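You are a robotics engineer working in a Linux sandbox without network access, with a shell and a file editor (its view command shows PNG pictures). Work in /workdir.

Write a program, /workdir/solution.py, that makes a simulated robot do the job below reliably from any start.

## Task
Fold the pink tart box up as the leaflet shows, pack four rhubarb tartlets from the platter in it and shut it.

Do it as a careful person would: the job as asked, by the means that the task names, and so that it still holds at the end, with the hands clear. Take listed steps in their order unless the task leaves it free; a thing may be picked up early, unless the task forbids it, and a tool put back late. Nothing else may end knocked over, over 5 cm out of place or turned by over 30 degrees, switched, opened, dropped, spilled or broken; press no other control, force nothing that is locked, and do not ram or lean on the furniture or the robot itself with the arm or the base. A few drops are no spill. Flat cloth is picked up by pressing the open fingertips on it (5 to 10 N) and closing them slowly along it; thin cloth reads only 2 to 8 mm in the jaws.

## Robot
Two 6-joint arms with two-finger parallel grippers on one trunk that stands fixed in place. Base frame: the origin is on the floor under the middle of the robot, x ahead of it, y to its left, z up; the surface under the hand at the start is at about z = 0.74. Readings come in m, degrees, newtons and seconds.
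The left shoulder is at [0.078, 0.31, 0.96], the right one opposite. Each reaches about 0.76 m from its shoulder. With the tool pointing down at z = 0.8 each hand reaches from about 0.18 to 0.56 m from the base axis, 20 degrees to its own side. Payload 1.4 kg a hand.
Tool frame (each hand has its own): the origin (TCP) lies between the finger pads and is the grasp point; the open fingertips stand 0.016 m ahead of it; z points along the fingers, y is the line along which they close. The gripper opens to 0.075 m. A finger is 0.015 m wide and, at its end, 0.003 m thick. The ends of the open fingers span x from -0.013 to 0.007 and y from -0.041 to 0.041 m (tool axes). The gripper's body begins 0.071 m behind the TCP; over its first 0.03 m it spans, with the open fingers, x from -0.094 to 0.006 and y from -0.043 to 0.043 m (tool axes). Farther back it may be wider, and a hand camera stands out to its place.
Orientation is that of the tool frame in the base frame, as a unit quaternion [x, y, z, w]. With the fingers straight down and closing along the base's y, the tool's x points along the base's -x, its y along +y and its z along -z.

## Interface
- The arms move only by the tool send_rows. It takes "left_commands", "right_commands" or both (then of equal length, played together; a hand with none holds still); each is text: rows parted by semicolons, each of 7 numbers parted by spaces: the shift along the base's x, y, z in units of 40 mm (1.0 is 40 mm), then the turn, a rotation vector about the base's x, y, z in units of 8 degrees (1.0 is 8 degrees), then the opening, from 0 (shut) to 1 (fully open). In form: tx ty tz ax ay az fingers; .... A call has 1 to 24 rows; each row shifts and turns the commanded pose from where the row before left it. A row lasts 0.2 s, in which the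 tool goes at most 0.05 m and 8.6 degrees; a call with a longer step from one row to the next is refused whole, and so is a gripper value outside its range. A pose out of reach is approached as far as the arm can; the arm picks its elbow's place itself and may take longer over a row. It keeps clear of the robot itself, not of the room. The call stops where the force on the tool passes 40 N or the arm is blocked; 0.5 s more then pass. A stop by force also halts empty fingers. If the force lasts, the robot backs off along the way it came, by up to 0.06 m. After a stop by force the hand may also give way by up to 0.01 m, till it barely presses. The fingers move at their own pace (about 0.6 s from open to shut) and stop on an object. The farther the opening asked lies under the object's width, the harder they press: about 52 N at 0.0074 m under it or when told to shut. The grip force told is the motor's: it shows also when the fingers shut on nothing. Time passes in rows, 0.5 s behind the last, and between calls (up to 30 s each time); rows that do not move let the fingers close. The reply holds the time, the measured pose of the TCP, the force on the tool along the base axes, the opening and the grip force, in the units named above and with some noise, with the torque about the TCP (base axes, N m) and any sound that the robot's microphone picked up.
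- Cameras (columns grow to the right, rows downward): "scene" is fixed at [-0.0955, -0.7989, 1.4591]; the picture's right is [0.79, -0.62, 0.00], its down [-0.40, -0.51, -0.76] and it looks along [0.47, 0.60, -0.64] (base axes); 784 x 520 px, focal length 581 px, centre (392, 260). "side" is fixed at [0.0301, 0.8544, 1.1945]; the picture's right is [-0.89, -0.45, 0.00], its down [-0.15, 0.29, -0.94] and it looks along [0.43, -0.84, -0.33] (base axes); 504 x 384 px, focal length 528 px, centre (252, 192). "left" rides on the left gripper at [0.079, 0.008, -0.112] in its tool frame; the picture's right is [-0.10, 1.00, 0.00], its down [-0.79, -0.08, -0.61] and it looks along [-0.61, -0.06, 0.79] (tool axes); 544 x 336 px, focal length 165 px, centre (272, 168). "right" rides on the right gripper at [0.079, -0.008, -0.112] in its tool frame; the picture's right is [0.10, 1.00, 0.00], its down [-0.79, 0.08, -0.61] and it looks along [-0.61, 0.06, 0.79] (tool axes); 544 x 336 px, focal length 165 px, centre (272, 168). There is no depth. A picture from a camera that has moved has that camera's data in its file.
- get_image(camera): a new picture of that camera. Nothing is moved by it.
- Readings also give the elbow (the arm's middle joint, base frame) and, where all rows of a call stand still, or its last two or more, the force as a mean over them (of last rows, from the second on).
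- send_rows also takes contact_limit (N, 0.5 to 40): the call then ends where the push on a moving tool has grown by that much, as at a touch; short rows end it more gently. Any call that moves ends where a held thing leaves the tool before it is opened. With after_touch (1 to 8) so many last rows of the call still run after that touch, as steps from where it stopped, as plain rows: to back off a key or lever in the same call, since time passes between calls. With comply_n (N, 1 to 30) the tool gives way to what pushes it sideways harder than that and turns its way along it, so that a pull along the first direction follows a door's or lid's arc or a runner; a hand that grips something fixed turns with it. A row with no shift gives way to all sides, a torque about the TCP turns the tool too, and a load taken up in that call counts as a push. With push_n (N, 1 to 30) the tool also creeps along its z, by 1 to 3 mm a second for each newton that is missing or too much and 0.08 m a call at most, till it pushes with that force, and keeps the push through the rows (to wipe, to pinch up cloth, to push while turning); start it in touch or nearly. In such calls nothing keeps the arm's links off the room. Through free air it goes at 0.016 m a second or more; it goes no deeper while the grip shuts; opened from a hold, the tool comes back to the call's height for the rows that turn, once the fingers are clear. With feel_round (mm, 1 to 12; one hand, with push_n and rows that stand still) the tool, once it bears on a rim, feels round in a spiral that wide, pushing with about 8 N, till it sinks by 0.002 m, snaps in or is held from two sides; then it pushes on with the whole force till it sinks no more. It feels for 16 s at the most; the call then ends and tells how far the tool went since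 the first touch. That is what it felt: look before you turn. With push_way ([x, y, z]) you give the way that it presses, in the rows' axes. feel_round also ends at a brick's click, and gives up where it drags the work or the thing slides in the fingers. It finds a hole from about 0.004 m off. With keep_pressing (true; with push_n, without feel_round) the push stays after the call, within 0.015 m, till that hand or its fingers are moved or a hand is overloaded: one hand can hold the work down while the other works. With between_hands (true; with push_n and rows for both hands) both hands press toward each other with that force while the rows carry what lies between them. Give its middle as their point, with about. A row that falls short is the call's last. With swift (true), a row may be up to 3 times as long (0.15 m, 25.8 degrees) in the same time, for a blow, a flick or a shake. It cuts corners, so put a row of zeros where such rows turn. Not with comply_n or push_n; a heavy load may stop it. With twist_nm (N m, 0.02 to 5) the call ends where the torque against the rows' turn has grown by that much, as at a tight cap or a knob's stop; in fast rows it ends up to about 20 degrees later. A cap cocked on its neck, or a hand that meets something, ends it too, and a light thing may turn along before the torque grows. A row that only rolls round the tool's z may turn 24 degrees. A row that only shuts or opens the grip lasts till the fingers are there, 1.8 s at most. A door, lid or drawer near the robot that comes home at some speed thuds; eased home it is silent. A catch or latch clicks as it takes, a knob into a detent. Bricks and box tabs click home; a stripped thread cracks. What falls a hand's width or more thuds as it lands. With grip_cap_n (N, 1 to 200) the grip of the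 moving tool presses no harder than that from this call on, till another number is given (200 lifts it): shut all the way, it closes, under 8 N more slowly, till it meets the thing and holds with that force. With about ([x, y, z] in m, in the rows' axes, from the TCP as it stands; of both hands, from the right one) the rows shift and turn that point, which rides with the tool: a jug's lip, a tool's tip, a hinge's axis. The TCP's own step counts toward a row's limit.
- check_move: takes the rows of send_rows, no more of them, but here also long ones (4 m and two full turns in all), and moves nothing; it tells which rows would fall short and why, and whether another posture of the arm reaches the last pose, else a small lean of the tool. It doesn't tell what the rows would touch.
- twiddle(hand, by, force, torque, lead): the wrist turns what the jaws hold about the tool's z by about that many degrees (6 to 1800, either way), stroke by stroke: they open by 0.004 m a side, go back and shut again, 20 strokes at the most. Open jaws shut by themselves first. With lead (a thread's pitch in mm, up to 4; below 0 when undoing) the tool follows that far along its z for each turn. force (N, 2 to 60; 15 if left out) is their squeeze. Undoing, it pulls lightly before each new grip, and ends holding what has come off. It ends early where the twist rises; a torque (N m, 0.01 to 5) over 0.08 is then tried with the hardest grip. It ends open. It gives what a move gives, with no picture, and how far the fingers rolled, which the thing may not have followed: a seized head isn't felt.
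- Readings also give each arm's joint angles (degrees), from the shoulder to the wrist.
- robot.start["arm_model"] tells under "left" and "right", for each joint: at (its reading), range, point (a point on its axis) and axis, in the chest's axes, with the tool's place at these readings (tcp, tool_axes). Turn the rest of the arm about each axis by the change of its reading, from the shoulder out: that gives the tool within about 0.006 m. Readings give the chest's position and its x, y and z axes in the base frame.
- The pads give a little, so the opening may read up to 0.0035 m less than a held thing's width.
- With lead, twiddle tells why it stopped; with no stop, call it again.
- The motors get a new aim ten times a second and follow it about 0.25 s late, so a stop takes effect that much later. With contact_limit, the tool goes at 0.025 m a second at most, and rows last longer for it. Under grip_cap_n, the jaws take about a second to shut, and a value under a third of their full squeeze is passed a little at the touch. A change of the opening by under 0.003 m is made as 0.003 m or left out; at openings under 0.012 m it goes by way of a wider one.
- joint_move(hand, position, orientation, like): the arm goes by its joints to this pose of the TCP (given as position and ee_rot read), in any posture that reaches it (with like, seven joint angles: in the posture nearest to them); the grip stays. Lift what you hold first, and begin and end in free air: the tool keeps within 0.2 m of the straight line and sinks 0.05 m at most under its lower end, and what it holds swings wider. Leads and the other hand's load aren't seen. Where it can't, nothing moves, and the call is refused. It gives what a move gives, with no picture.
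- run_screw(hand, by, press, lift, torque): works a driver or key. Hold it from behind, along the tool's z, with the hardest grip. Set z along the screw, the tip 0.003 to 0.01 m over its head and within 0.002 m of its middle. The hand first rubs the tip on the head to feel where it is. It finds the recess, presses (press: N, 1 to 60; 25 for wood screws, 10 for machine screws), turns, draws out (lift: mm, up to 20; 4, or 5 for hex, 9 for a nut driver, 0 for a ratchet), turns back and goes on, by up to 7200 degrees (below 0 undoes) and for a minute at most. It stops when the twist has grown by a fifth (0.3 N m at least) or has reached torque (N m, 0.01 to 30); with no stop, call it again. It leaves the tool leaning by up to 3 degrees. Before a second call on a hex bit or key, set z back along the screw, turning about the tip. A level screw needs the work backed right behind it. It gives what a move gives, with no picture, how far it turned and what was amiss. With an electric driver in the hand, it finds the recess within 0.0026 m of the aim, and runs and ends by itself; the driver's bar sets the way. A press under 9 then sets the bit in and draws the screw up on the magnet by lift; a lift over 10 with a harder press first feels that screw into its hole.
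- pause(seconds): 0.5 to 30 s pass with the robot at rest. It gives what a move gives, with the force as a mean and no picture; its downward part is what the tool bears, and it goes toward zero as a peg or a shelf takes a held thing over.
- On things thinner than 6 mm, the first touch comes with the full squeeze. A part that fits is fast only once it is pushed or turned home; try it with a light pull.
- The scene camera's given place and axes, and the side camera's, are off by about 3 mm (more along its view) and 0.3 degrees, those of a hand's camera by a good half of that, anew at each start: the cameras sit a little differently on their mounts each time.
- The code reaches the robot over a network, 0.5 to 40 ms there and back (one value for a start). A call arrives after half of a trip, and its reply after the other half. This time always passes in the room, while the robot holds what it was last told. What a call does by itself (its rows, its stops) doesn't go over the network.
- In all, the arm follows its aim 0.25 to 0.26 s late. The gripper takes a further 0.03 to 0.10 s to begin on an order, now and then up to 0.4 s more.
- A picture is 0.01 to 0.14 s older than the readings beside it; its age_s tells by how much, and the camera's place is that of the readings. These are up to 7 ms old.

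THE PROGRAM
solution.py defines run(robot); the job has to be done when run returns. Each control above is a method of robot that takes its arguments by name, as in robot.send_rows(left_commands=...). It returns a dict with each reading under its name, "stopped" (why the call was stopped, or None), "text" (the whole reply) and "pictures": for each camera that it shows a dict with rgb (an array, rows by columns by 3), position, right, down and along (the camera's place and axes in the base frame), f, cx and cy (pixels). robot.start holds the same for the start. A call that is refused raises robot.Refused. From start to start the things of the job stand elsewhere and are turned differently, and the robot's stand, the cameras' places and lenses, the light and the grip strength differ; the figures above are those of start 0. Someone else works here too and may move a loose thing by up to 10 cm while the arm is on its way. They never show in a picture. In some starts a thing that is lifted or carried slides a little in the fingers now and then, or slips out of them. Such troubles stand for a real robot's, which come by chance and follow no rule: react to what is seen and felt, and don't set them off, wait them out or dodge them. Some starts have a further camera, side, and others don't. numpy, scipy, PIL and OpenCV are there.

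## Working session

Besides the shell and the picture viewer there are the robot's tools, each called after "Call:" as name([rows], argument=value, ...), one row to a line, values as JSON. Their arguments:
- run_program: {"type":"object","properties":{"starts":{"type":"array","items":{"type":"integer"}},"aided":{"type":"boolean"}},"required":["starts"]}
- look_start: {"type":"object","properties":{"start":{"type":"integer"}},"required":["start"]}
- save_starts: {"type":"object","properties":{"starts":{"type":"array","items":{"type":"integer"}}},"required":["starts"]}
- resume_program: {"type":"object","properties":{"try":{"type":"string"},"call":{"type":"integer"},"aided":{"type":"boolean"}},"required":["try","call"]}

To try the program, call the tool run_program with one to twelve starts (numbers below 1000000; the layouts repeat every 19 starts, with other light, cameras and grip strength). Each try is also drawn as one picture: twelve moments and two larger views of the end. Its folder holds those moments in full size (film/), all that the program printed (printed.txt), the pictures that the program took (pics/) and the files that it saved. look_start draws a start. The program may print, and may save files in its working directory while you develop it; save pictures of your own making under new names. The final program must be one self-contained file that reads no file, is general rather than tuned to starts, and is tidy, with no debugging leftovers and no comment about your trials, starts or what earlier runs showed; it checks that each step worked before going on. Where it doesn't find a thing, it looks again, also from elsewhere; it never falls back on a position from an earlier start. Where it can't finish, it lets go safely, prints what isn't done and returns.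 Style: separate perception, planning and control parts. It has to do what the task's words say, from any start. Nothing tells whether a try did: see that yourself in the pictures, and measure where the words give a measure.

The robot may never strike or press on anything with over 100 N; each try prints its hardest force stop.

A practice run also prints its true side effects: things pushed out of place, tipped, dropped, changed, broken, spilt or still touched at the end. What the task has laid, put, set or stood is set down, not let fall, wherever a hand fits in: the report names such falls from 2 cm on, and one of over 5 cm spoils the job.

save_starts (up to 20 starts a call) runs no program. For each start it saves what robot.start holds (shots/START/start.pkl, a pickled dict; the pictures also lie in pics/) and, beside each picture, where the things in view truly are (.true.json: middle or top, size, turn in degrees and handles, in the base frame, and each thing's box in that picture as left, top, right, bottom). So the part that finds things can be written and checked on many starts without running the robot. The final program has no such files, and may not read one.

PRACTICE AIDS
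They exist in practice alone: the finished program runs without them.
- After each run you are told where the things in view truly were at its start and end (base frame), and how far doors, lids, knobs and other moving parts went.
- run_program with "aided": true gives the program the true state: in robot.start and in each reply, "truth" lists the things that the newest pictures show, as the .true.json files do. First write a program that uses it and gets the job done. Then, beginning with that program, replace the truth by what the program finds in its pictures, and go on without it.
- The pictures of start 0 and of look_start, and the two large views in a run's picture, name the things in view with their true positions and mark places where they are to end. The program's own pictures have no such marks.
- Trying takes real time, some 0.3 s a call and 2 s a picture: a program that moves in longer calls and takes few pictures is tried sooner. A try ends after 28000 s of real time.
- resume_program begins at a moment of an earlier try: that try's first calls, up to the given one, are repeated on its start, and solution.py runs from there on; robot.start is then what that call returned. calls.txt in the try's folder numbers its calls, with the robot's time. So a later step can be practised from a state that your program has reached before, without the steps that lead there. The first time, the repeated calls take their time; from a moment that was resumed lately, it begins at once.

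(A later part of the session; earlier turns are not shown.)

```bash
cd /workdir; cat src/a_geometry.py src/b_arm.py src/c_box.py
```

```text
"""Fold the pink tart box, pack four tartlets in it and shut it."""
import copy
import itertools

import cv2
import numpy as np
from scipy.spatial.transform import Rotation

# =====================================================================================
# Geometry and models
# =====================================================================================

X, Y, Z = np.eye(3)


def unit(v):
    v = np.asarray(v, float)
    return v / (np.linalg.norm(v, axis=-1, keepdims=True) + 1e-12)


def length(v):
    return np.linalg.norm(v, axis=-1)


def turn(vector):
    """Rotation matrix of a rotation vector (radians)."""
    return cv2.Rodrigues(np.asarray(vector, float))[0]


def turn_deg(axis, degrees):
    return turn(unit(axis) * np.radians(degrees))


def turn_vector(matrix):
    return Rotation.from_matrix(matrix[:3, :3]).as_rotvec()


def pose(rotation=None, position=(0, 0, 0)):
    result = np.eye(4)
    if rotation is not None:
        result[:3, :3] = rotation
    result[:3, 3] = position
    return result


def inverse(frame):
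    return pose(frame[:3, :3].T, -frame[:3, :3].T @ frame[:3, 3])


def apply(frames, points):
    """Map one point, or rows of points, by a pose or by each of a stack of poses."""
    points = np.asarray(points, float)
    if points.ndim == 1:
        return frames[..., :3, :3] @ points + frames[..., :3, 3]
    return points @ np.swapaxes(frames[..., :3, :3], -1, -2) + frames[..., None, :3, 3]


def shifted(frame, shift):
    return pose(frame[:3, :3], frame[:3, 3] + shift)


def about(point, axis, degrees):
    """The motion that turns about a line; many angles give a stack of motions."""
    (x, y, z), angle = unit(axis), np.radians(degrees)[..., None, None]
    screw = np.array([[0, -z, y, 0], [z, 0, -x, 0], [-y, x, 0, 0], [0, 0, 0, 0]])
    screw[:3, 3] = -screw[:3, :3] @ point
    return np.eye(4) + np.sin(angle) * screw + (1 - np.cos(angle)) * (screw @ screw)


def difference(a, b):
    """Shift and rotation vector that lead from pose a to pose b."""
    return np.r_[b[:3, 3] - a[:3, 3], turn_vector(b[:3, :3] @ a[:3, :3].T)]


def moved(frame, step):
    return pose(turn(step[3:]) @ frame[:3, :3], frame[:3, 3] + step[:3])


def heading(degrees):
    return np.array([np.cos(np.radians(degrees)), np.sin(np.radians(degrees)), 0.0])


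class Arm:
    """Kinematics of one arm, from the robot's own arm model. Angles are in radians."""
    JOINTS = [0, 1, 3, 4, 5, 6]
    SQUARE = np.radians([0, 0, 90, 90, 90, 0])
    STIFFNESS = np.array([80, 80, 80, 10, 10, 10.0])

    def __init__(self, model, chest):
        self.low, self.high = np.radians(model["range"])[self.JOINTS].T
        self.zero = np.radians(model["at"])[self.JOINTS]
        self.points = apply(chest, model["point"])[self.JOINTS]
        self.axes = unit(np.array(model["axis"])[self.JOINTS] @ chest[:3, :3].T)
        axes = Rotation.from_matrix(np.array(model["tool_axes"]).T).as_matrix()
        self.tool = chest @ pose(axes, model["tcp"])
        self.stand = np.eye(4)
        self.tool, self.points, self.axes = self.chain(self.SQUARE)
        self.zero = self.SQUARE
        self.wrist = np.r_[self.points[5, :2], self.points[4, 2]]

    def displaced(self, motion, offsets):
        """This arm on a displaced stand, its joints off their readings by `offsets`."""
        arm = copy.copy(self)
        arm.stand = motion
        arm.low, arm.high = self.low + np.maximum(offsets, 0), self.high + np.minimum(offsets, 0)
        return arm

    def links(self, q):
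        """Motion of each link from the square posture; q may be a stack of postures."""
        motions = [self.stand]
        for j in range(6):
            angle = np.degrees(q[..., j] - self.zero[j])
            motions.append(motions[-1] @ about(self.points[j], self.axes[j], angle))
        return motions[1:]

    def forward(self, q):
        return self.links(q)[5] @ self.tool

    def chain(self, q):
        """Tool pose, and a point and the axis of each joint."""
        links = self.links(q)
        return (links[5] @ self.tool, np.array([apply(m, p) for m, p in zip(links, self.points)]),
                np.array([m[:3, :3] @ a for m, a in zip(links, self.axes)]))

    def jacobian(self, q):
        tool, points, axes = self.chain(q)
        return tool, np.vstack([np.cross(axes, tool[:3, 3] - points).T, axes.T])

    def solve(self, tools):
        """Postures for tool poses, and the degrees left to the nearest limit (< 0: none)."""
        motion = inverse(self.stand) @ tools @ inverse(self.tool)
        foot, shoulder, elbow, knuckle = self.points[:4]
        wrist = apply(motion, self.wrist) - foot
        azimuth = np.arctan2(wrist[..., 1], wrist[..., 0])
        m = about(foot, Z, -np.degrees(azimuth)) @ motion
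        pitch = np.arctan2(m[..., 0, 2], m[..., 2, 2])
        sway = -np.arcsin(np.clip(m[..., 1, 2], -1, 1))
        roll = np.arctan2(m[..., 1, 0], m[..., 1, 1])
        upper, fore, last = length([elbow - shoulder, knuckle - elbow, self.wrist - knuckle])
        out = length(wrist[..., :2]) + last * np.sin(pitch) - (shoulder - foot)[0]
        up = wrist[..., 2] + last * np.cos(pitch) - (shoulder - foot)[2]
        span, rise = np.hypot(out, up), np.arctan2(up, out)
        first, second = (np.arccos(np.clip((a * a + span ** 2 - b * b) / (2 * a * span), -1, 1))
                         for a, b in ((upper, fore), (fore, upper)))
        lean = np.pi / 2 - rise - first
        dip = second - rise + np.arcsin((knuckle - elbow)[2] / fore)
        q = self.SQUARE + np.stack([azimuth * self.axes[0, 2], lean, dip - lean, pitch - dip,
                                    sway * self.axes[4, 0], roll * self.axes[5, 2]], -1)
        stretch = first + second - 0.2 - 10 * np.maximum(0, span - upper - fore)
        return q, np.degrees(np.minimum(np.minimum(q - self.low, self.high - q).min(-1), stretch))

    def weight_torques(self, q):
        """Rough torque (N m) of the arm's own weight on each joint."""
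        tool, points, axes = self.chain(q)
        centres = [points[0], points[1:3].mean(0), points[2:4].mean(0), points[4],
                   points[5] - 0.03 * tool[:3, 2], points[5] + 0.05 * tool[:3, 2]]
        weights = np.array([0, 14, 10, 4.5, 4, 8.0])
        levers = [weights[j:] @ (centres[j:] - points[j]) for j in range(6)]
        return (axes * np.cross(levers, -Z)).sum(1)

    def strain(self, q, force):
        """How far the aim has to lie beyond a posture for the fingertips to push with a force."""
        links = self.links(q)
        tip = apply(links[5] @ self.tool, TIP * Z)
        torques = [(m[..., :3, :3] @ axis * np.cross(tip - apply(m, point), force)).sum(-1)
                   for m, point, axis in zip(links, self.points, self.axes)]
        return np.stack(torques, -1) / self.STIFFNESS

    def balls(self, q, width):
        """Centres and radii of balls that cover the arm and its gripper."""
        links = self.links(q)
        shoulder, elbow, knuckle = self.points[1:4]
        crook, motor = elbow + (0.05, 0, 0.055), self.wrist + 0.06 * X
        parts = [(1, beads(shoulder, elbow, 0.05, 0.055, 6)),
                 (2, beads(crook, knuckle, 0.045, 0.04, 6)),
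                 (3, beads(self.wrist - 0.01 * X, motor, 0.038, 0.038, 3)),
                 (3, beads(knuckle, motor + 0.03 * Z, 0.03, 0.03, 2))]
        parts = [(apply(links[j], b[:, :3]), b[:, 3]) for j, b in parts]
        parts.append((gripper_centres(links[5] @ self.tool, width), GRIPPER[:, 3]))
        return np.concatenate([c for c, _ in parts], -2), np.concatenate([r for _, r in parts])


def beads(start, end, first_radius, last_radius, count):
    return np.linspace([*start, first_radius], [*end, last_radius], count)


def gripper_balls():
    """The shut gripper as balls in the tool frame, and the finger (-1, 0, 1) of each."""
    body = np.vstack(
        [beads((-0.044, 0, -0.135), (-0.044, 0, -0.11), 0.033, 0.033, 2),
         beads((0.0, 0, -0.128), (0.055, 0, -0.123), 0.014, 0.014, 3),
         [(0.085, 0, -0.12, 0.024)]]
        + [beads((x, -0.034, -0.074), (x, 0.034, -0.074), 0.018, 0.018, 3)
           for x in (-0.081, -0.044, -0.008)])
    finger = np.vstack(
        [beads((0.0, 0.002, 0.0145), (-0.007, 0.002, 0.0145), 0.002, 0.002, 2),
         beads((-0.001, 0.003, 0.006), (-0.004, 0.012, -0.044), 0.004, 0.012, 5),
         beads((-0.013, 0.003, 0.006), (-0.05, 0.011, -0.042), 0.004, 0.011, 5),
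         [(-0.083, 0.014, -0.06, 0.013)]])
    balls = np.vstack([body, finger, finger * (1, -1, 1, 1)])
    return balls, np.repeat([0, 1, -1], [len(body), len(finger), len(finger)])


def gripper_centres(tools, width):
    return apply(tools, GRIPPER[:, :3] + np.multiply.outer(width, np.outer(FINGER_SIDE, Y / 2)))


GRIPPER, FINGER_SIDE = gripper_balls()
FULL_OPEN = 0.075
TIP = 0.016

# The die-cut of the box. Box frame: origin in the middle of the floor panel, y toward the
# rolled front wall, z up. The "near" side is at -x, the "far" side at +x.
CARD = 0.003
WALL = 0.0505
SIDE_X, EAR_Y, END_Y = 0.0865, 0.0882, 0.0916
TOP_Y, INNER_Y, TAB_Y = 0.1418, 0.1487, 0.1965
WING_X, WING_EDGE, FLAP_Y, FLAP_EDGE = 0.0825, 0.1228, 0.3145, 0.3555


class Panel:
    """A stiff convex piece of the blank; a positive angle folds it up and inward."""

    def __init__(self, parent, pivot, outward, outline):
        self.parent = parent
        self.pivot = np.array([*pivot, 0.0])
        self.outward = np.array([*outward, 0.0])
        self.axis = np.cross(self.outward, Z)
        outline = np.array(outline, float)
        if cv2.contourArea(outline.astype(np.float32), oriented=True) < 0:
            outline = outline[::-1]
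        self.outline = np.c_[outline, np.zeros(len(outline))]
        self.edges = np.roll(self.outline, -1, 0) - self.outline
        self.normals = np.cross(unit(self.edges), Z)
        self.offsets = (self.normals * self.outline).sum(1)
        self.depth = ((self.outline - self.pivot) @ self.outward).max()

    def outside_by(self, points):
        return (points @ self.normals.T - self.offsets).max(-1)


def die_cut():
    def both(half):
        return half + [(-x, y) for x, y in reversed(half)]

    rim = SIDE_X + WALL
    panels = {
        "floor": Panel(None, (0, 0), (1, 0), both([(SIDE_X, -END_Y), (SIDE_X, END_Y)])),
        "front": Panel("floor", (0, END_Y), (0, 1), both([(SIDE_X, END_Y), (SIDE_X, TOP_Y)])),
        "top": Panel("front", (0, TOP_Y), (0, 1), both([(0.0833, TOP_Y), (0.0833, INNER_Y)])),
        "inner": Panel("top", (0, INNER_Y), (0, 1), both([(0.0833, INNER_Y), (0.0818, TAB_Y)])),
        "back": Panel("floor", (0, -END_Y), (0, -1), both([(SIDE_X, -END_Y), (SIDE_X, -TOP_Y)])),
        "lid": Panel("back", (0, -TOP_Y), (0, -1), both([(WING_X, -TOP_Y), (WING_X, -FLAP_Y)])),
        "flap": Panel("lid", (0, -FLAP_Y), (0, -1), both([(0.0765, -FLAP_Y), (0.066, -FLAP_EDGE)])),
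    }
    for name, s in (("near", -1), ("far", 1)):
        def mirrored(points):
            return [(s * x, y) for x, y in points]

        panels[name] = Panel("floor", (s * SIDE_X, 0), (s, 0), mirrored(
            [(SIDE_X, -EAR_Y), (rim, -EAR_Y), (rim, EAR_Y), (SIDE_X, EAR_Y)]))
        for end, e, tip in (("front", 1, 0.1472), ("back", -1, 0.1447)):
            panels[f"{name} {end} ear"] = Panel(name, (s * 0.112, e * EAR_Y), (0, e), mirrored(
                [(0.0888, e * EAR_Y), (0.135, e * EAR_Y), (0.135, e * (tip - 0.02)),
                 (0.1255, e * tip), (0.0888, e * tip)]))
        panels[f"{name} wing"] = Panel("lid", (s * WING_X, -0.228), (s, 0), mirrored(
            [(WING_X, -0.1465), (0.0963, -0.1548), (0.1089, -0.1687), (WING_EDGE, -0.194),
             (WING_EDGE, -0.291), (WING_X, -0.307)]))
    return panels


PANELS = die_cut()
NAMES = list(PANELS)
# The inner wall with the narrow top strip, whose two creases bend like one.
ROLL = Panel("front", (0, TOP_Y + 0.002), (0, 1), PANELS["inner"].outline[:, :2])


def rest_angle(degrees):
    """Where a crease comes to rest after it has been bent to an angle."""
    return 0.56 * (degrees - 12)


def lineage(name):
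    """The creases between a panel and the floor."""
    return [] if name == "floor" else [name] + lineage(PANELS[name].parent)


def panel_frames(angles):
    """For each panel, the map from the flat blank to the box frame."""
    frames = {"floor": np.eye(4)}
    for name in NAMES[1:]:
        panel = PANELS[name]
        frames[name] = frames[panel.parent] @ about(panel.pivot, panel.axis, angles.get(name, 0))
    return frames


def box_distance(points, frames, names=NAMES):
    """Distance of points (box frame) from the card."""
    result = np.inf
    for name in names:
        local = apply(inverse(frames[name]), points)
        beside = np.maximum(PANELS[name].outside_by(local), 0)
        result = np.minimum(result, np.hypot(beside, local[..., 2]))
    return result - CARD / 2
```

```bash
cd /workdir; cat src/d_vision.py src/d_vision2.py src/d_vision3.py
```

```text
# =====================================================================================
# Perception
# =====================================================================================

TABLE = 0.74


class Picture:
    """An image with its pinhole camera; `frame` is the camera's pose in the base frame."""

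    def __init__(self, data):
        self.rgb = np.asarray(data["rgb"])
        axes = np.array([data["right"], data["down"], data["along"]], float).T
        self.frame = pose(Rotation.from_matrix(axes).as_matrix(), data["position"])
        self.focal = data["f"]
        self.centre = np.array([data["cx"], data["cy"]], float)
        smooth = cv2.GaussianBlur(self.rgb.astype(np.float32), (0, 0), 0.7)
        red, green, blue = np.moveaxis(smooth, -1, 0)
        self.grey = smooth.mean(-1)
        self.magenta = 0.42 * red + 0.58 * blue - green
        self.pink = self.magenta / (self.grey + 25)

    def project(self, points, frame=None):
        local = apply(inverse(self.frame if frame is None else frame), points)
        return self.centre + self.focal * local[..., :2] / np.maximum(local[..., 2:], 1e-3)

    def rays(self, pixels, frame=None):
        local = (np.asarray(pixels) - self.centre) / self.focal
        local = np.concatenate([local, np.ones_like(local[..., :1])], -1)
        return local @ (self.frame if frame is None else frame)[:3, :3].T

    def shows(self, pixels, border=2):
        height, width = self.grey.shape
        return ((pixels >= border) & (pixels <= (width - 1 - border, height - 1 - border))).all(-1)


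def sample(image, pixels):
    pixels = np.asarray(pixels, np.float32)
    grid = pixels if pixels.ndim == 3 else pixels[None]
    values = cv2.remap(image, grid, None, cv2.INTER_LINEAR, borderMode=cv2.BORDER_REPLICATE)
    return values if pixels.ndim == 3 else values[0]


def cast(frames, origin, rays):
    """Index of the first panel on each ray (-1 for none) and its depth."""
    depth, hit = np.full(len(rays), np.inf), np.full(len(rays), -1)
    for index, name in enumerate(NAMES):
        start, way = apply(inverse(frames[name]), origin), rays @ frames[name][:3, :3]
        t = (np.sign(start[2]) * CARD / 2 - start[2]) / (way[:, 2] + 1e-12)
        found = (t > 0) & (t < depth) & (PANELS[name].outside_by(start + t[:, None] * way) < 0)
        depth[found], hit[found] = t[found], index
    return hit, depth


def rim_samples(spacing=0.005):
    """Points along the outline of each panel with their outward normals (flat blank)."""
    result = {}
    for name, panel in PANELS.items():
        points, normals = [], []
        for corner, edge, normal in zip(panel.outline, panel.edges, panel.normals):
            count = max(1, int(np.linalg.norm(edge) / spacing))
            points += [corner + edge * (i + 0.5) / count for i in range(count)]
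            normals += [normal] * count
        points, normals = np.array(points), np.array(normals)
        beyond = points + 0.0003 * normals
        crease = np.any([p.outside_by(beyond) < 0 for p in PANELS.values()], 0)
        result[name] = points, normals, crease
    return result


RIMS = rim_samples()
CARRIES = np.array([[crease in lineage(name) for crease in NAMES] for name in NAMES])


class Edges:
    """The edges of the box that a camera (pose in the box frame) should see."""

    def __init__(self, picture, camera, angles):
        self.picture, self.camera = picture, camera
        self.frames = panel_frames(angles)
        eye = camera[:3, 3]
        parts = []
        for index, name in enumerate(NAMES):
            frame = self.frames[name]
            points, normals, crease = RIMS[name]
            face = np.sign(apply(inverse(frame), eye)[2])
            points = apply(frame, points + face * CARD / 2 * Z)
            parts.append((points, normals @ frame[:3, :3].T, np.cross(Z, normals) @ frame[:3, :3].T,
                          crease, np.full(len(points), index)))
        points, outward, along, crease, panel = map(np.concatenate, zip(*parts))
        pixels = picture.project(points, camera)
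        across = unit((picture.project(points + 1e-4 * along, camera) - pixels)[:, ::-1] * (1, -1))
        spread = ((picture.project(points + 1e-3 * outward, camera) - pixels) * across).sum(1)
        across *= np.sign(spread)[:, None]
        depth = (points - eye) @ camera[:3, 2]
        inside, _ = cast(self.frames, eye, picture.rays(pixels - 1.5 * across, camera))
        close, close_depth = cast(self.frames, eye, picture.rays(pixels + 1.5 * across, camera))
        beyond, _ = cast(self.frames, eye, picture.rays(pixels + 5 * across, camera))
        seen = picture.shows(pixels, 4) & (depth > 0.03) & (inside == panel)
        seen &= close_depth > depth - 0.004
        self.points, self.pixels, self.across = points[seen], pixels[seen], across[seen]
        self.panel, self.crease, self.outward = panel[seen], crease[seen], outward[seen]
        self.outline = ((close < 0) & (beyond < 0))[seen]

    def match(self, reach):
        """How many pixels outward each edge is seen, and whether it is seen at all."""
        steps = np.arange(-reach - 3, reach + 3.01, 0.5)
        line = self.pixels[:, None] + steps[:, None] * self.across[:, None]
        pink = sample(self.picture.pink, line)
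        drop = pink[:, 4:-8] - pink[:, 8:-4]
        fits = (pink[:, :-12] > 0.1) & (pink[:, :-12] < 0.32) & (pink[:, 12:] < -0.02)
        fits &= self.picture.shows(line[:, 6:-6])
        score = drop * fits * (1 - 0.5 * (steps[6:-6] / reach) ** 2)
        best = np.clip(score.argmax(1), 1, drop.shape[1] - 2)
        rows = np.arange(len(best))
        a, b, c = (drop[rows, best + k] for k in (-1, 0, 1))
        fine = np.clip(0.5 * (a - c) / np.minimum(a - 2 * b + c, -1e-6), -1, 1)
        return steps[6:-6][best] + 0.5 * fine, (score[rows, best] > 0.04) & self.outline

    def slopes(self):
        """Pixels outward for a twist of the box (m, rad) and for each crease (rad)."""
        rotation = self.camera[:3, :3]
        local = (self.points - self.camera[:3, 3]) @ rotation
        gradient = np.c_[self.across, -(self.across * local[:, :2]).sum(1) / local[:, 2]]
        gradient = (gradient * self.picture.focal / local[:, 2:]) @ rotation.T
        twist = np.c_[gradient, np.cross(self.points, gradient)]
        screws = []
        for name in NAMES:
            axis = self.frames[name][:3, :3] @ PANELS[name].axis
            screws.append(np.r_[np.cross(apply(self.frames[name], PANELS[name].pivot), axis), axis])
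        return twist, twist @ np.array(screws).T * CARRIES[self.panel]


SIDES = ("left", "right")


def camera_mount(side):
    """Nominal pose of a hand camera in its tool frame."""
    s = 1 if side == "left" else -1
    axes = [[-0.0974 * s, 0.9953, 0], [-0.787, -0.077 * s, -0.6121], [-0.6092, -0.0597 * s, 0.7908]]
    return pose(Rotation.from_matrix(np.array(axes).T).as_matrix(), [0.079, 0.0077 * s, -0.112])


def twist_map(axes, centre):
    """Twists about the origin for shifts along, and turns about, `axes` at `centre`."""
    return np.block([[axes, np.cross(centre, axes.T).T], [np.zeros((3, 3)), axes]])


class Tracker:
    """A Kalman filter over the box (place, creases) and the errors of arms and cameras."""
    PASSING = np.radians([0.1, 0.1, 0.1, 0.15, 0.15, 0.15])
    RESTING = np.array([0.0003, 0.002, 0.002])

    def __init__(self, arms):
        self.arms = arms
        rad = np.radians
        blocks = {"place": (0, [0.1, 0.1, 0.5]), "rest": (0, self.RESTING),
                  "creases": (0, np.full(len(NAMES), 1e-3))}
        for side in SIDES:
            blocks[side, "foot"] = 0, [0.02, 0.006, 0.008, *rad([0.7, 0.9, 0.2])]
            blocks[side, "zero"] = 0, rad([0.5, 0.9, 0.9, 3.5, 1.5, 2.5])
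            blocks[side, "play"] = -rad([0.17, 0.11, 0.05, 0.1, 0.09, 0.02]), rad([0.04] * 6)
            blocks[side, "sag"] = rad([0, 0.06, 0.04, 0.5, 0.7, 0]), rad([0.03] * 3 + [0.25] * 3)
            blocks[side, "passing"] = 0, self.PASSING
            blocks[side, "mount"] = 0, [0.0013] * 3 + [0.0025] * 3
        for camera in ("scene", "side"):
            blocks[camera, "mount"] = 0, [0.003, 0.003, 0.006] + [0.005] * 3
        self.at, mean, spread = {}, [], []
        for key, (value, sigma) in blocks.items():
            self.at[key] = np.arange(len(mean), len(mean) + len(sigma))
            mean += list(np.broadcast_to(value, len(sigma)))
            spread += list(sigma)
        self.state, self.covariance = np.array(mean, float), np.diag(np.square(spread))
        for side in SIDES:
            self.bound_tool_error(side)

    def bound_tool_error(self, side):
        """Whatever the joints' errors, the tool is read to within a centimetre or so."""
        tool, slope = self.tool(side, np.radians([0, 25, 100, 55, 90, 0]), np.zeros(6))
        slope = (twist_map(np.eye(3), -tool[:3, 3]) @ slope)[:3]
        cross = self.covariance @ slope.T
        self.covariance -= cross @ np.linalg.solve(slope @ cross + 0.008 ** 2 * np.eye(3), cross.T)

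    def __getitem__(self, key):
        return self.state[self.at[key]]

    @property
    def box(self):
        (x, y, yaw), (z, roll, pitch) = self["place"], self["rest"]
        return pose(turn([roll, pitch, 0]) @ turn(Z * yaw), [x, y, TABLE + CARD / 2 + z])

    @property
    def angles(self):
        return dict(zip(NAMES, np.degrees(self["creases"])))

    def reset(self, index, value, sigma):
        self.state[index] = value
        self.covariance[index, :] = self.covariance[:, index] = 0
        self.covariance[index, index] = np.square(sigma)

    def expect_box(self, place=None, shift=0.003):
        """The box may have moved by about `shift`, from where it was or from `place`."""
        index = self.at["place"]
        if place is not None:
            self.state[index] = place
        self.covariance[index, index] += np.square([shift, shift, 8 * shift])
        self.reset(self.at["rest"], 0, self.RESTING)

    def expect_crease(self, name, degrees=None, sigma=10):
        degrees = self.angles[name] if degrees is None else degrees
        self.reset(self.at["creases"][NAMES.index(name)], np.radians(degrees), np.radians(sigma))

    def crease_sigma(self, name):
        index = self.at["creases"][NAMES.index(name)]
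        return np.degrees(np.sqrt(self.covariance[index, index]))

    def arm_moved(self, side, change):
        """What a picture told about an arm's passing error fades as the arm moves."""
        index = self.at[side, "passing"]
        keep = np.exp(-np.abs(change).max() / np.radians(25))
        self.state[index] *= keep
        self.covariance[index, :] *= keep
        self.covariance[:, index] *= keep
        self.covariance[index, index] += (1 - keep ** 2) * self.PASSING ** 2

    def joint_error(self, side, q, direction):
        """True joint angles less the motors' readings."""
        return (self[side, "zero"] + self[side, "passing"] + self[side, "play"] * direction
                + self[side, "sag"] * self.arms[side].weight_torques(q))

    def arm(self, side):
        """An arm as it truly stands."""
        foot, arm = self[side, "foot"], self.arms[side]
        centre = arm.points[0]
        motion = pose(turn(foot[3:]), centre + foot[:3]) @ pose(None, -centre)
        return arm.displaced(motion, self[side, "zero"])

    def tool(self, side, q, direction):
        """A tool's true pose for motor readings, and its twist for each entry of the state."""
        arm, slope = self.arm(side), np.zeros((6, len(self.state)))
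        tool, jac = arm.jacobian(q + self.joint_error(side, q, direction))
        jac = twist_map(np.eye(3), tool[:3, 3]) @ jac
        slope[:, self.at[side, "foot"]] = twist_map(np.eye(3), arm.points[0])
        slope[:, self.at[side, "zero"]] = slope[:, self.at[side, "passing"]] = jac
        slope[:, self.at[side, "play"]] = jac * direction
        slope[:, self.at[side, "sag"]] = jac * arm.weight_torques(q)
        return tool, slope

    def camera(self, picture):
        """A picture's true camera pose, and its twist for each entry of the state."""
        name, frame, slope = picture.name, picture.frame, np.zeros((6, len(self.state)))
        if name in SIDES:
            tool, slope = self.tool(name, *picture.joints[name])
            frame = tool @ camera_mount(name)
        mount = self[name, "mount"]
        frame = frame @ pose(turn(mount[3:]), mount[:3])
        slope[:, self.at[name, "mount"]] = twist_map(frame[:3, :3], frame[:3, 3])
        return frame, slope

    def view(self, picture):
        """The camera in the box frame, and the box's apparent twist for each entry."""
        frame, slope = self.camera(picture)
        box = self.box
        own = twist_map(np.eye(3), box[:3, 3])
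        slope = -slope
        slope[:, self.at["place"]], slope[:, self.at["rest"]] = own[:, [0, 1, 5]], own[:, 2:5]
        back = inverse(box)
        return back @ frame, twist_map(back[:3, :3], back[:3, 3]) @ slope

    def update(self, pictures, reaches=(16, 10, 6, 4, 3, 2), start=None):
        """Fit the model's edges to the pictures. Returns the share of edges that fit."""
        prior, information = self.state.copy(), np.linalg.inv(self.covariance)
        if start is not None:
            self.state = start.copy()
        for reach in reaches:
            slopes, offsets, expected = [], [], 0
            for picture in pictures:
                camera, slope = self.view(picture)
                edges = Edges(picture, camera, self.angles)
                if len(edges.pixels) == 0:
                    continue
                offset, found = edges.match(reach)
                twist, creases = edges.slopes()
                slope = twist @ slope
                slope[:, self.at["creases"]] = creases
                slopes.append(slope[found])
                offsets.append(offset[found])
                expected += edges.outline.sum()
            if not slopes:
                self.state = prior
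                return 0.0
            slope, offset = np.vstack(slopes), np.concatenate(offsets)
            step = np.zeros(len(prior))
            for scale in (2, 3, 4, 4):
                weight = 1 / (1 + ((offset - slope @ step) * scale / reach) ** 2) / (0.7 * reach)
                normal = information + (slope.T * weight) @ slope
                step = np.linalg.solve(
                    normal, (slope.T * weight) @ offset + information @ (prior - self.state))
            self.state = self.state + step
        self.covariance = np.linalg.inv(normal)
        return (np.abs(offset - slope @ step) < 1).sum() / max(expected, 1)
```

```bash
cd /workdir; cat src/e_plan.py src/e_plan2.py
```

```text
# =====================================================================================
# Planning
# =====================================================================================

DOWN = np.diag([-1.0, 1.0, -1.0])
PLATE_CENTRE, PLATE_HALF = np.array([0, 0, 0.87]), np.array([0.15, 0.43, 0.03])
FINGER_BALLS = np.count_nonzero(FINGER_SIDE)


class Stuck(Exception):
    """A step cannot be done as things stand."""


def joint_path(arm, start, end, speed=1.0):
    """A smooth line in joint space, one posture a row."""
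    frames = arm.forward(np.linspace(start, end, 6))
    steps = np.array([difference(a, b) for a, b in zip(frames, frames[1:])])
    rows = 5 * max(length(steps[:, :3]).max() / 0.04, length(steps[:, 3:]).max() / 0.13) / speed
    pace = np.cumsum([0.5] + [1.0] * int(rows) + [0.5, 0.2])
    return [start + (end - start) * t for t in pace / pace[-1]]


def line(start, end, step=0.01, degrees=6.0):
    """Tool poses on a straight line, without the first."""
    change = difference(start, end)
    count = 1 + int(max(length(change[:3]) / step, np.degrees(length(change[3:])) / degrees))
    return [moved(start, change * (i + 1) / count) for i in range(count)]


def tool_at(rotation, point, on_tool=(-0.0035, 0, TIP)):
    """The tool pose that puts a point of the tool on a point in space."""
    return pose(rotation, np.asarray(point) - rotation @ np.asarray(on_tool, float))


def backed(tool, distance):
    return shifted(tool, -distance * tool[:3, 2])


def upright_tool(closing):
    """Rotation of a tool that points down and closes along a level direction."""
    return np.array([np.cross(closing, -Z), closing, -Z]).T


def fingertip(rotation, width=0.0, toward=Z):
    """In the tool frame, the lower corner of the end of the finger on one side."""
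    return np.array([-0.0035 - 0.0055 * np.clip(10 * rotation[2, 0], -1, 1),
                     np.sign(rotation[:, 1] @ toward) * width / 2, TIP])


def placed(x, y, yaw):
    return pose(turn(Z * yaw), [x, y, TABLE + CARD / 2])


class Stroke:
    """One way to do a step: the poses (box frame) that a hand has to reach."""

    def __init__(self, side, tools, cost=0.0, width=FULL_OPEN, push=0.0, **details):
        self.side, self.tools, self.cost = side, np.array(tools), cost
        self.width, self.push, self.touches = width, push, ()
        self.__dict__.update(details)


def clear_of_card(strokes, angles):
    """The strokes in which the gripper meets no standing panel but those it is meant to."""
    frames = panel_frames(angles)
    standing = [n for n in NAMES if apply(frames[n], PANELS[n].outline)[:, 2].max() > 0.01]

    def clear(stroke):
        names = [n for n in standing if n not in stroke.touches]
        centres = gripper_centres(stroke.tools, stroke.width)
        return np.min(box_distance(centres, frames, names) - GRIPPER[:, 3]) > 0

    return [stroke for stroke in strokes if clear(stroke)]


def gap(balls, others):
    """Least distance between two sets of balls; the first may be a stack of sets."""
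    (centres, radii), (other_centres, other_radii) = balls, others
    squares = ((centres ** 2).sum(-1)[..., None] + (other_centres ** 2).sum(-1)
               - 2 * centres @ other_centres.T)
    return (np.sqrt(np.abs(squares)) - radii[:, None] - other_radii).min((-1, -2))


class Planner:
    """Chooses strokes, places for the box and free paths. Room below 0 is too little."""

    def __init__(self, tracker, table):
        self.tracker, self.table = tracker, table
        self.random = np.random.default_rng(0)

    def bodies(self, side, q, width):
        """An arm as balls: where it truly is, and where the robot's own keep-out takes it to be."""
        tracker = self.tracker
        return (tracker.arm(side).balls(q, width),
                tracker.arms[side].balls(q - tracker[side, "zero"], width))

    def room(self, side, q, width, beside=None, aim=False):
        """Spare distance of an arm from the robot, the table and what stands on it."""
        true, read = self.bodies(side, q, width)
        centres, radii = read[0][..., 3:, :], read[1][3:]
        plate = length(np.maximum(np.abs(centres - PLATE_CENTRE) - PLATE_HALF, 0)) - 0.02
        rooms = [(np.minimum(plate, length(centres[..., :2]) - 0.06) - radii).min(-1)]
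        if beside is not None:
            rooms.append(gap(read, beside[1]) - 0.008)
        if not aim:
            centres, radii = true
            rooms.append((self.table.distance(centres) - 0.01 - radii).min(-1))
            rooms.append((centres[..., 2] - radii)[..., :-FINGER_BALLS].min(-1) - TABLE - CARD)
            if beside is not None:
                rooms.append(gap(true, beside[0]) - 0.004)
        return np.min(rooms, 0)

    def postures(self, stroke, boxes):
        """Postures along a stroke, the aims that give its push, and the margins to the limits."""
        arm = self.tracker.arm(stroke.side)
        q, margin = arm.solve(boxes @ stroke.tools)
        return q, q + arm.strain(q, -np.multiply.outer(stroke.push, Z)), margin

    def rate(self, stroke, boxes, beside=None):
        """How comfortable (up to 1) a stroke is with the box at each of some poses."""
        q, aims, margin = self.postures(stroke, boxes[:, None])
        score = np.minimum((margin.min(1) - 2) / 8, 1)
        score[np.abs(np.diff(q, axis=1)).max((1, 2), initial=0) > 2] = -9
        fit = score > 0
        if fit.any():
            room = self.room(stroke.side, q[fit], stroke.width, beside)
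            if np.any(stroke.push):
                room = np.minimum(room, self.room(stroke.side, aims[fit], stroke.width, beside, True))
            score[fit] = np.minimum(score[fit], room.min(1) / 0.015)
        return score

    def obstacle(self, side, q, aims, width):
        """An arm in some postures as one obstacle for the other."""
        true = self.bodies(side, q, width)[0]
        read = self.bodies(side, np.array([q, aims]), width)[1]
        return [(c.reshape(-1, 3), np.resize(r, c.size // 3)) for c, r in (true, read)]

    def standing(self, hand):
        return self.obstacle(hand.side, hand.q, hand.q + hand.aim - hand.motors, hand.width)

    def ranked(self, strokes, beside=None, box=None):
        """The possible strokes, best first."""
        boxes = (self.tracker.box if box is None else box)[None]
        strokes = clear_of_card(strokes, self.tracker.angles)
        for stroke in strokes:
            stroke.comfort = self.rate(stroke, boxes, beside)[0]
        return sorted((s for s in strokes if s.comfort > 0), key=lambda s: s.cost - s.comfort)

    def choose(self, strokes, beside=None):
        for stroke in self.ranked(strokes, beside):
            return stroke
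        raise Stuck("no hand reaches")

    def sweep(self, stroke, box=None):
        q, aims, _ = self.postures(stroke, self.tracker.box if box is None else box)
        return self.obstacle(stroke.side, q, aims, stroke.width)

    def best_place(self, families):
        """Where (x, y, yaw) the box should lie for one stroke of each family; None: as it is."""
        now = self.tracker["place"]
        steps = np.array([(0, 0, 0)] + list(itertools.product(
            np.arange(-0.14, 0.081, 0.02), np.arange(-0.21, 0.121, 0.03),
            np.radians(np.arange(-40, 41, 8)))))
        frames = panel_frames(self.tracker.angles)
        rim = np.vstack([apply(frames[name], RIMS[name][0][::5]) for name in NAMES])
        ways = np.array([[placed(*(now + t * step)) for t in (0.25, 0.5, 0.75, 1)] for step in steps])
        clear = self.table.distance(apply(ways, rim)).min(-1)
        borne = self.table.support(apply(ways[:, -1], BORNE)).min(-1)
        free = (clear.min(1) >= min(clear[0, 0], 0.015) - 0.003) & (clear[:, -1] > 0.015)
        free[0] = True
        steps, boxes = steps[free], ways[free, -1]
        score = np.minimum(borne[free], 0) * 15 - length(steps * (1, 1, 0.2))
        score[0] += 0.3
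        for strokes in families:
            rates = np.array([self.rate(stroke, boxes) for stroke in strokes])
            costs = np.array([stroke.cost for stroke in strokes])
            score += (rates - costs[:, None] - 3 * (rates <= 0)).max(0)
        return None if score.argmax() == 0 else now + steps[score.argmax()]

    def route(self, side, start, end, width, beside):
        """Postures to go by, on a way that keeps clear of everything."""
        arm, to_box, frames = self.tracker.arm(side), inverse(self.tracker.box), panel_frames(self.tracker.angles)

        def room(q):
            centres, radii = arm.balls(q, width)
            card = (box_distance(apply(to_box, centres), frames) - radii).min(-1)
            low = (centres[..., 2] - radii).min(-1) - TABLE
            return np.min([self.room(side, q, width, beside) + 0.015, card, low], 0)

        need = min(0.025, room(start) - 0.003, room(end) - 0.003)
        if room(np.linspace(start, end, 30)).min() >= need:
            return [end]
        for spread in (0.15, 0.3, 0.5, 0.8):
            offsets = spread * (self.random.normal(size=(40, 1, 6)) * 0.6 + (0, -0.6, -0.3, 0.5, 0, 0))
            vias = np.linspace(start, end, 7)[[1, 5]] + offsets
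            vias = np.clip(vias, arm.low + 0.1, arm.high - 0.1)
            legs = [(start, vias[:, 0]), (vias[:, 0], vias[:, 1]), (vias[:, 1], end)]
            q = np.concatenate([np.linspace(a, b, n) for (a, b), n in zip(legs, (8, 20, 8))])
            rooms = room(q)
            good = (rooms.min(0) >= need) & (np.abs(arm.solve(arm.forward(q))[0] - q).max((0, 2)) < 0.05)
            if good.any():
                score = 20 * np.minimum(rooms, 0.04).mean(0) - 0.3 * length(offsets[:, 0])
                return [*vias[np.where(good, score, -np.inf).argmax()], end]
        raise Stuck("no free way for the arm")


BORNE = np.array([(x, y, 0) for x in (-0.08, 0.08) for y in (0.08, -0.26)] + [(0, -FLAP_Y, 0)])


BITE = 0.024
PINCH_PUSH = 26


def hinge_grips(name):
    """Tool rotations and hinge points from which a panel with a level hinge is worked."""
    panel, places = (ROLL, [0, 0.015, -0.015]) if name == "inner" else (PANELS[name], [0, 0.03, -0.03])
    return [Stroke(side, [], 0.3 * (lean / 24) ** 2 + 3 * abs(along), name=name, panel=panel,
                   touches=[n for n in NAMES if name in lineage(n)] + lineage(name),
                   rotation=turn_deg(panel.outward, lean) @ upright_tool(flip * panel.outward),
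                   hinge=panel.pivot + along * panel.axis)
            for side, flip, lean, along in itertools.product(
                SIDES, (1, -1), (0, 12, -12, 24, -24), places)]


def pinch_pose(stroke, tilt, width, inset):
    """The inner fingertip stands on the card, `inset` inside a panel's hinge."""
    panel = stroke.panel
    return tool_at(turn_deg(panel.axis, tilt) @ stroke.rotation,
                   stroke.hinge - inset * panel.outward + CARD / 2 * Z,
                   fingertip(stroke.rotation, width, -panel.outward))


def outer_pose(stroke, tilt, width, out, up=-CARD / 2):
    """The outer fingertip is `out` beyond a panel's hinge and `up` above it."""
    panel = stroke.panel
    return tool_at(turn_deg(panel.axis, tilt) @ stroke.rotation,
                   stroke.hinge + out * panel.outward + up * Z,
                   fingertip(stroke.rotation, width, panel.outward))


def clasp_pose(stroke, degrees, bite=BITE, tilt=0.0):
    """Tool pose and opening with a raised panel's rim `bite` up the outer finger and the
    inner fingertip on its face."""
    panel, slant = stroke.panel, np.radians(degrees - tilt)
    rim = apply(about(stroke.hinge, panel.axis, degrees),
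                stroke.hinge + panel.depth * panel.outward - CARD / 2 * Z)
    width = (bite * np.cos(slant) + CARD) / np.sin(slant)
    on_tool = fingertip(stroke.rotation, width, panel.outward) - bite * Z
    return tool_at(turn_deg(panel.axis, tilt) @ stroke.rotation, rim, on_tool), width


def face_pose(stroke, degrees):
    """The jaws hold a panel flat between them."""
    return clasp_pose(stroke, degrees, BITE, degrees - 90)[0]


def pinch_strokes(name, tilt):
    """Pinch a flat panel up and clasp it."""
    strokes = hinge_grips(name)
    for stroke in strokes:
        down = outer_pose(stroke, -4, FULL_OPEN, stroke.panel.depth + 0.009)
        stroke.tools = np.array([shifted(down, 0.07 * Z), down, pinch_pose(stroke, tilt, 0.05, 0),
                                 face_pose(stroke, 90)])
        stroke.push = np.array([0, PINCH_PUSH, PINCH_PUSH, 0])
    return strokes


PLOUGH_TILT, PLOUGH_PUSH = 15, 18


def plough_pose(stroke, width):
    """The inner fingertip holds the card just beyond where a panel comes to lie flat."""
    return pinch_pose(stroke, PLOUGH_TILT, width, stroke.panel.depth + 0.006)


def plough_width(panel, degrees):
    """The opening at which the outer fingertip holds a panel at an angle."""
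    left, tilt = np.radians([180 - degrees, PLOUGH_TILT])
    return (panel.depth + 0.006) * np.sin(left) / np.sin(left + tilt)


def crease_strokes(name, degrees, flatten):
    """Clasp a raised panel, bend it past upright and then, perhaps, lay it flat."""
    strokes = hinge_grips(name)
    for stroke in strokes:
        down, back = clasp_pose(stroke, 35)[0], face_pose(stroke, 78)
        tools = [shifted(down, 0.07 * Z), down, face_pose(stroke, degrees), backed(back, 0.06)]
        stroke.tools = np.array(tools + [plough_pose(stroke, w) for w in (FULL_OPEN, 0.02) if flatten])
        count = len(stroke.tools)
        stroke.width = np.array([FULL_OPEN, FULL_OPEN, 0, 0.03, FULL_OPEN, 0.02][:count])
        stroke.push = np.array([0, 0, 0, 0, PLOUGH_PUSH, PLOUGH_PUSH][:count])
    return strokes


def hold_strokes(name):
    """Take a standing wall by its faces."""
    strokes = hinge_grips(name)
    for stroke in strokes:
        grip = face_pose(stroke, 88)
        stroke.tools, stroke.width = np.array([backed(grip, 0.055), grip]), 0.04
    return strokes


# Angles of the front wall and of the roll on it while the hand that holds the roll lifts both.
FRONT_LIFT = [(0, 72), (18, 68), (36, 62), (55, 58), (30, 60)]
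# Ways of the outer fingertip: tilt, opening, distance out from the front hinge, height.
FRONT_PUSH = [(-45, 0, 0.085, 0.07), (-45, 0, 0.075, 0.008), (-45, 0, 0.04, 0.009),
              (-45, 0, 0.027, 0.022), (-40, 0, 0.012, 0.032), (-35, 0, -0.006, 0.035),
              (-35, 0, 0.03, 0.028), (-30, 0, 0.075, 0.03)]
FRONT_ROLL = [(-30, 0.042, 0.095, 0.031), (-30, 0.042, 0.03, 0.031), (-30, 0.042, 0.014, 0.033),
              (-22, 0.04, 0.002, 0.034), (-8, 0.033, 0.0015, 0.028),
              (0, 0.024, 0.0015, 0.022), (0, 0.015, 0.0015, 0.019)]


def front_strokes():
    """Lift the front wall by the inner wall, push it upright and roll the inner wall in."""
    strokes, front = hinge_grips("inner"), PANELS["front"]
    for stroke in strokes:
        lift = [about(front.pivot, front.axis, wall) @ face_pose(stroke, roll) for wall, roll in FRONT_LIFT]
        stroke.lift = np.array([backed(lift[0], 0.05), *lift, backed(lift[-1], 0.05)])
        stroke.panel, stroke.hinge = front, front.pivot + stroke.hinge[0] * X
        stroke.shove, stroke.roll = (np.array([outer_pose(stroke, *point) for point in way])
                                     for way in (FRONT_PUSH, FRONT_ROLL))
        stroke.tools, stroke.width = np.vstack([stroke.lift, stroke.shove, stroke.roll]), 0.02
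        stroke.touches += ["near front ear", "far front ear"]
    return strokes


def ear_pose(name, stroke, degrees):
    return panel_frames({PANELS[name].parent: stroke.wall, name: degrees})[name] @ stroke.grip


def ear_strokes(name, start=0.0):
    """Take an ear from above by its faces and twist it in."""
    ear, wall, strokes = PANELS[name], PANELS[PANELS[name].parent], []
    spot = wall.pivot + 0.026 * wall.outward + (EAR_Y + 0.035) * ear.outward
    for side, flip, upright, lean, degrees in itertools.product(
            SIDES, (1, -1), (87,), (0, 12, -12), (156, 146, 136)):
        rotation = np.array([np.cross(flip * Z, -wall.outward), flip * Z, -wall.outward]).T
        stroke = Stroke(side, [], abs(lean) / 60 + (156 - degrees) / 25, 0.03, degrees=degrees,
                        touches=lineage(name), wall=upright, grip=tool_at(turn_deg(Z, lean) @ rotation, spot, (-0.008, 0, TIP)))
        tools = [ear_pose(name, stroke, a) for a in np.linspace(start, degrees, 5)]
        stroke.tools = np.array([backed(tools[0], 0.05), *tools, backed(tools[2], 0.06)])
        strokes.append(stroke)
    return strokes


def pin_strokes(spots, force, sides=SIDES):
    """The shut fingertips hold card down on the table."""
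    strokes = []
    for side, spot, yaw, lean in itertools.product(sides, spots, range(-90, 91, 30), (0, 20, 40, 55)):
        rotation = turn_deg(Z, yaw) @ DOWN @ turn_deg(Y, -lean)
        down = tool_at(rotation, (*spot, CARD / 2), fingertip(rotation))
        strokes.append(Stroke(side, [shifted(down, 0.075 * Z), down], 0.004 * lean, 0.0, (0, force)))
    return strokes
```

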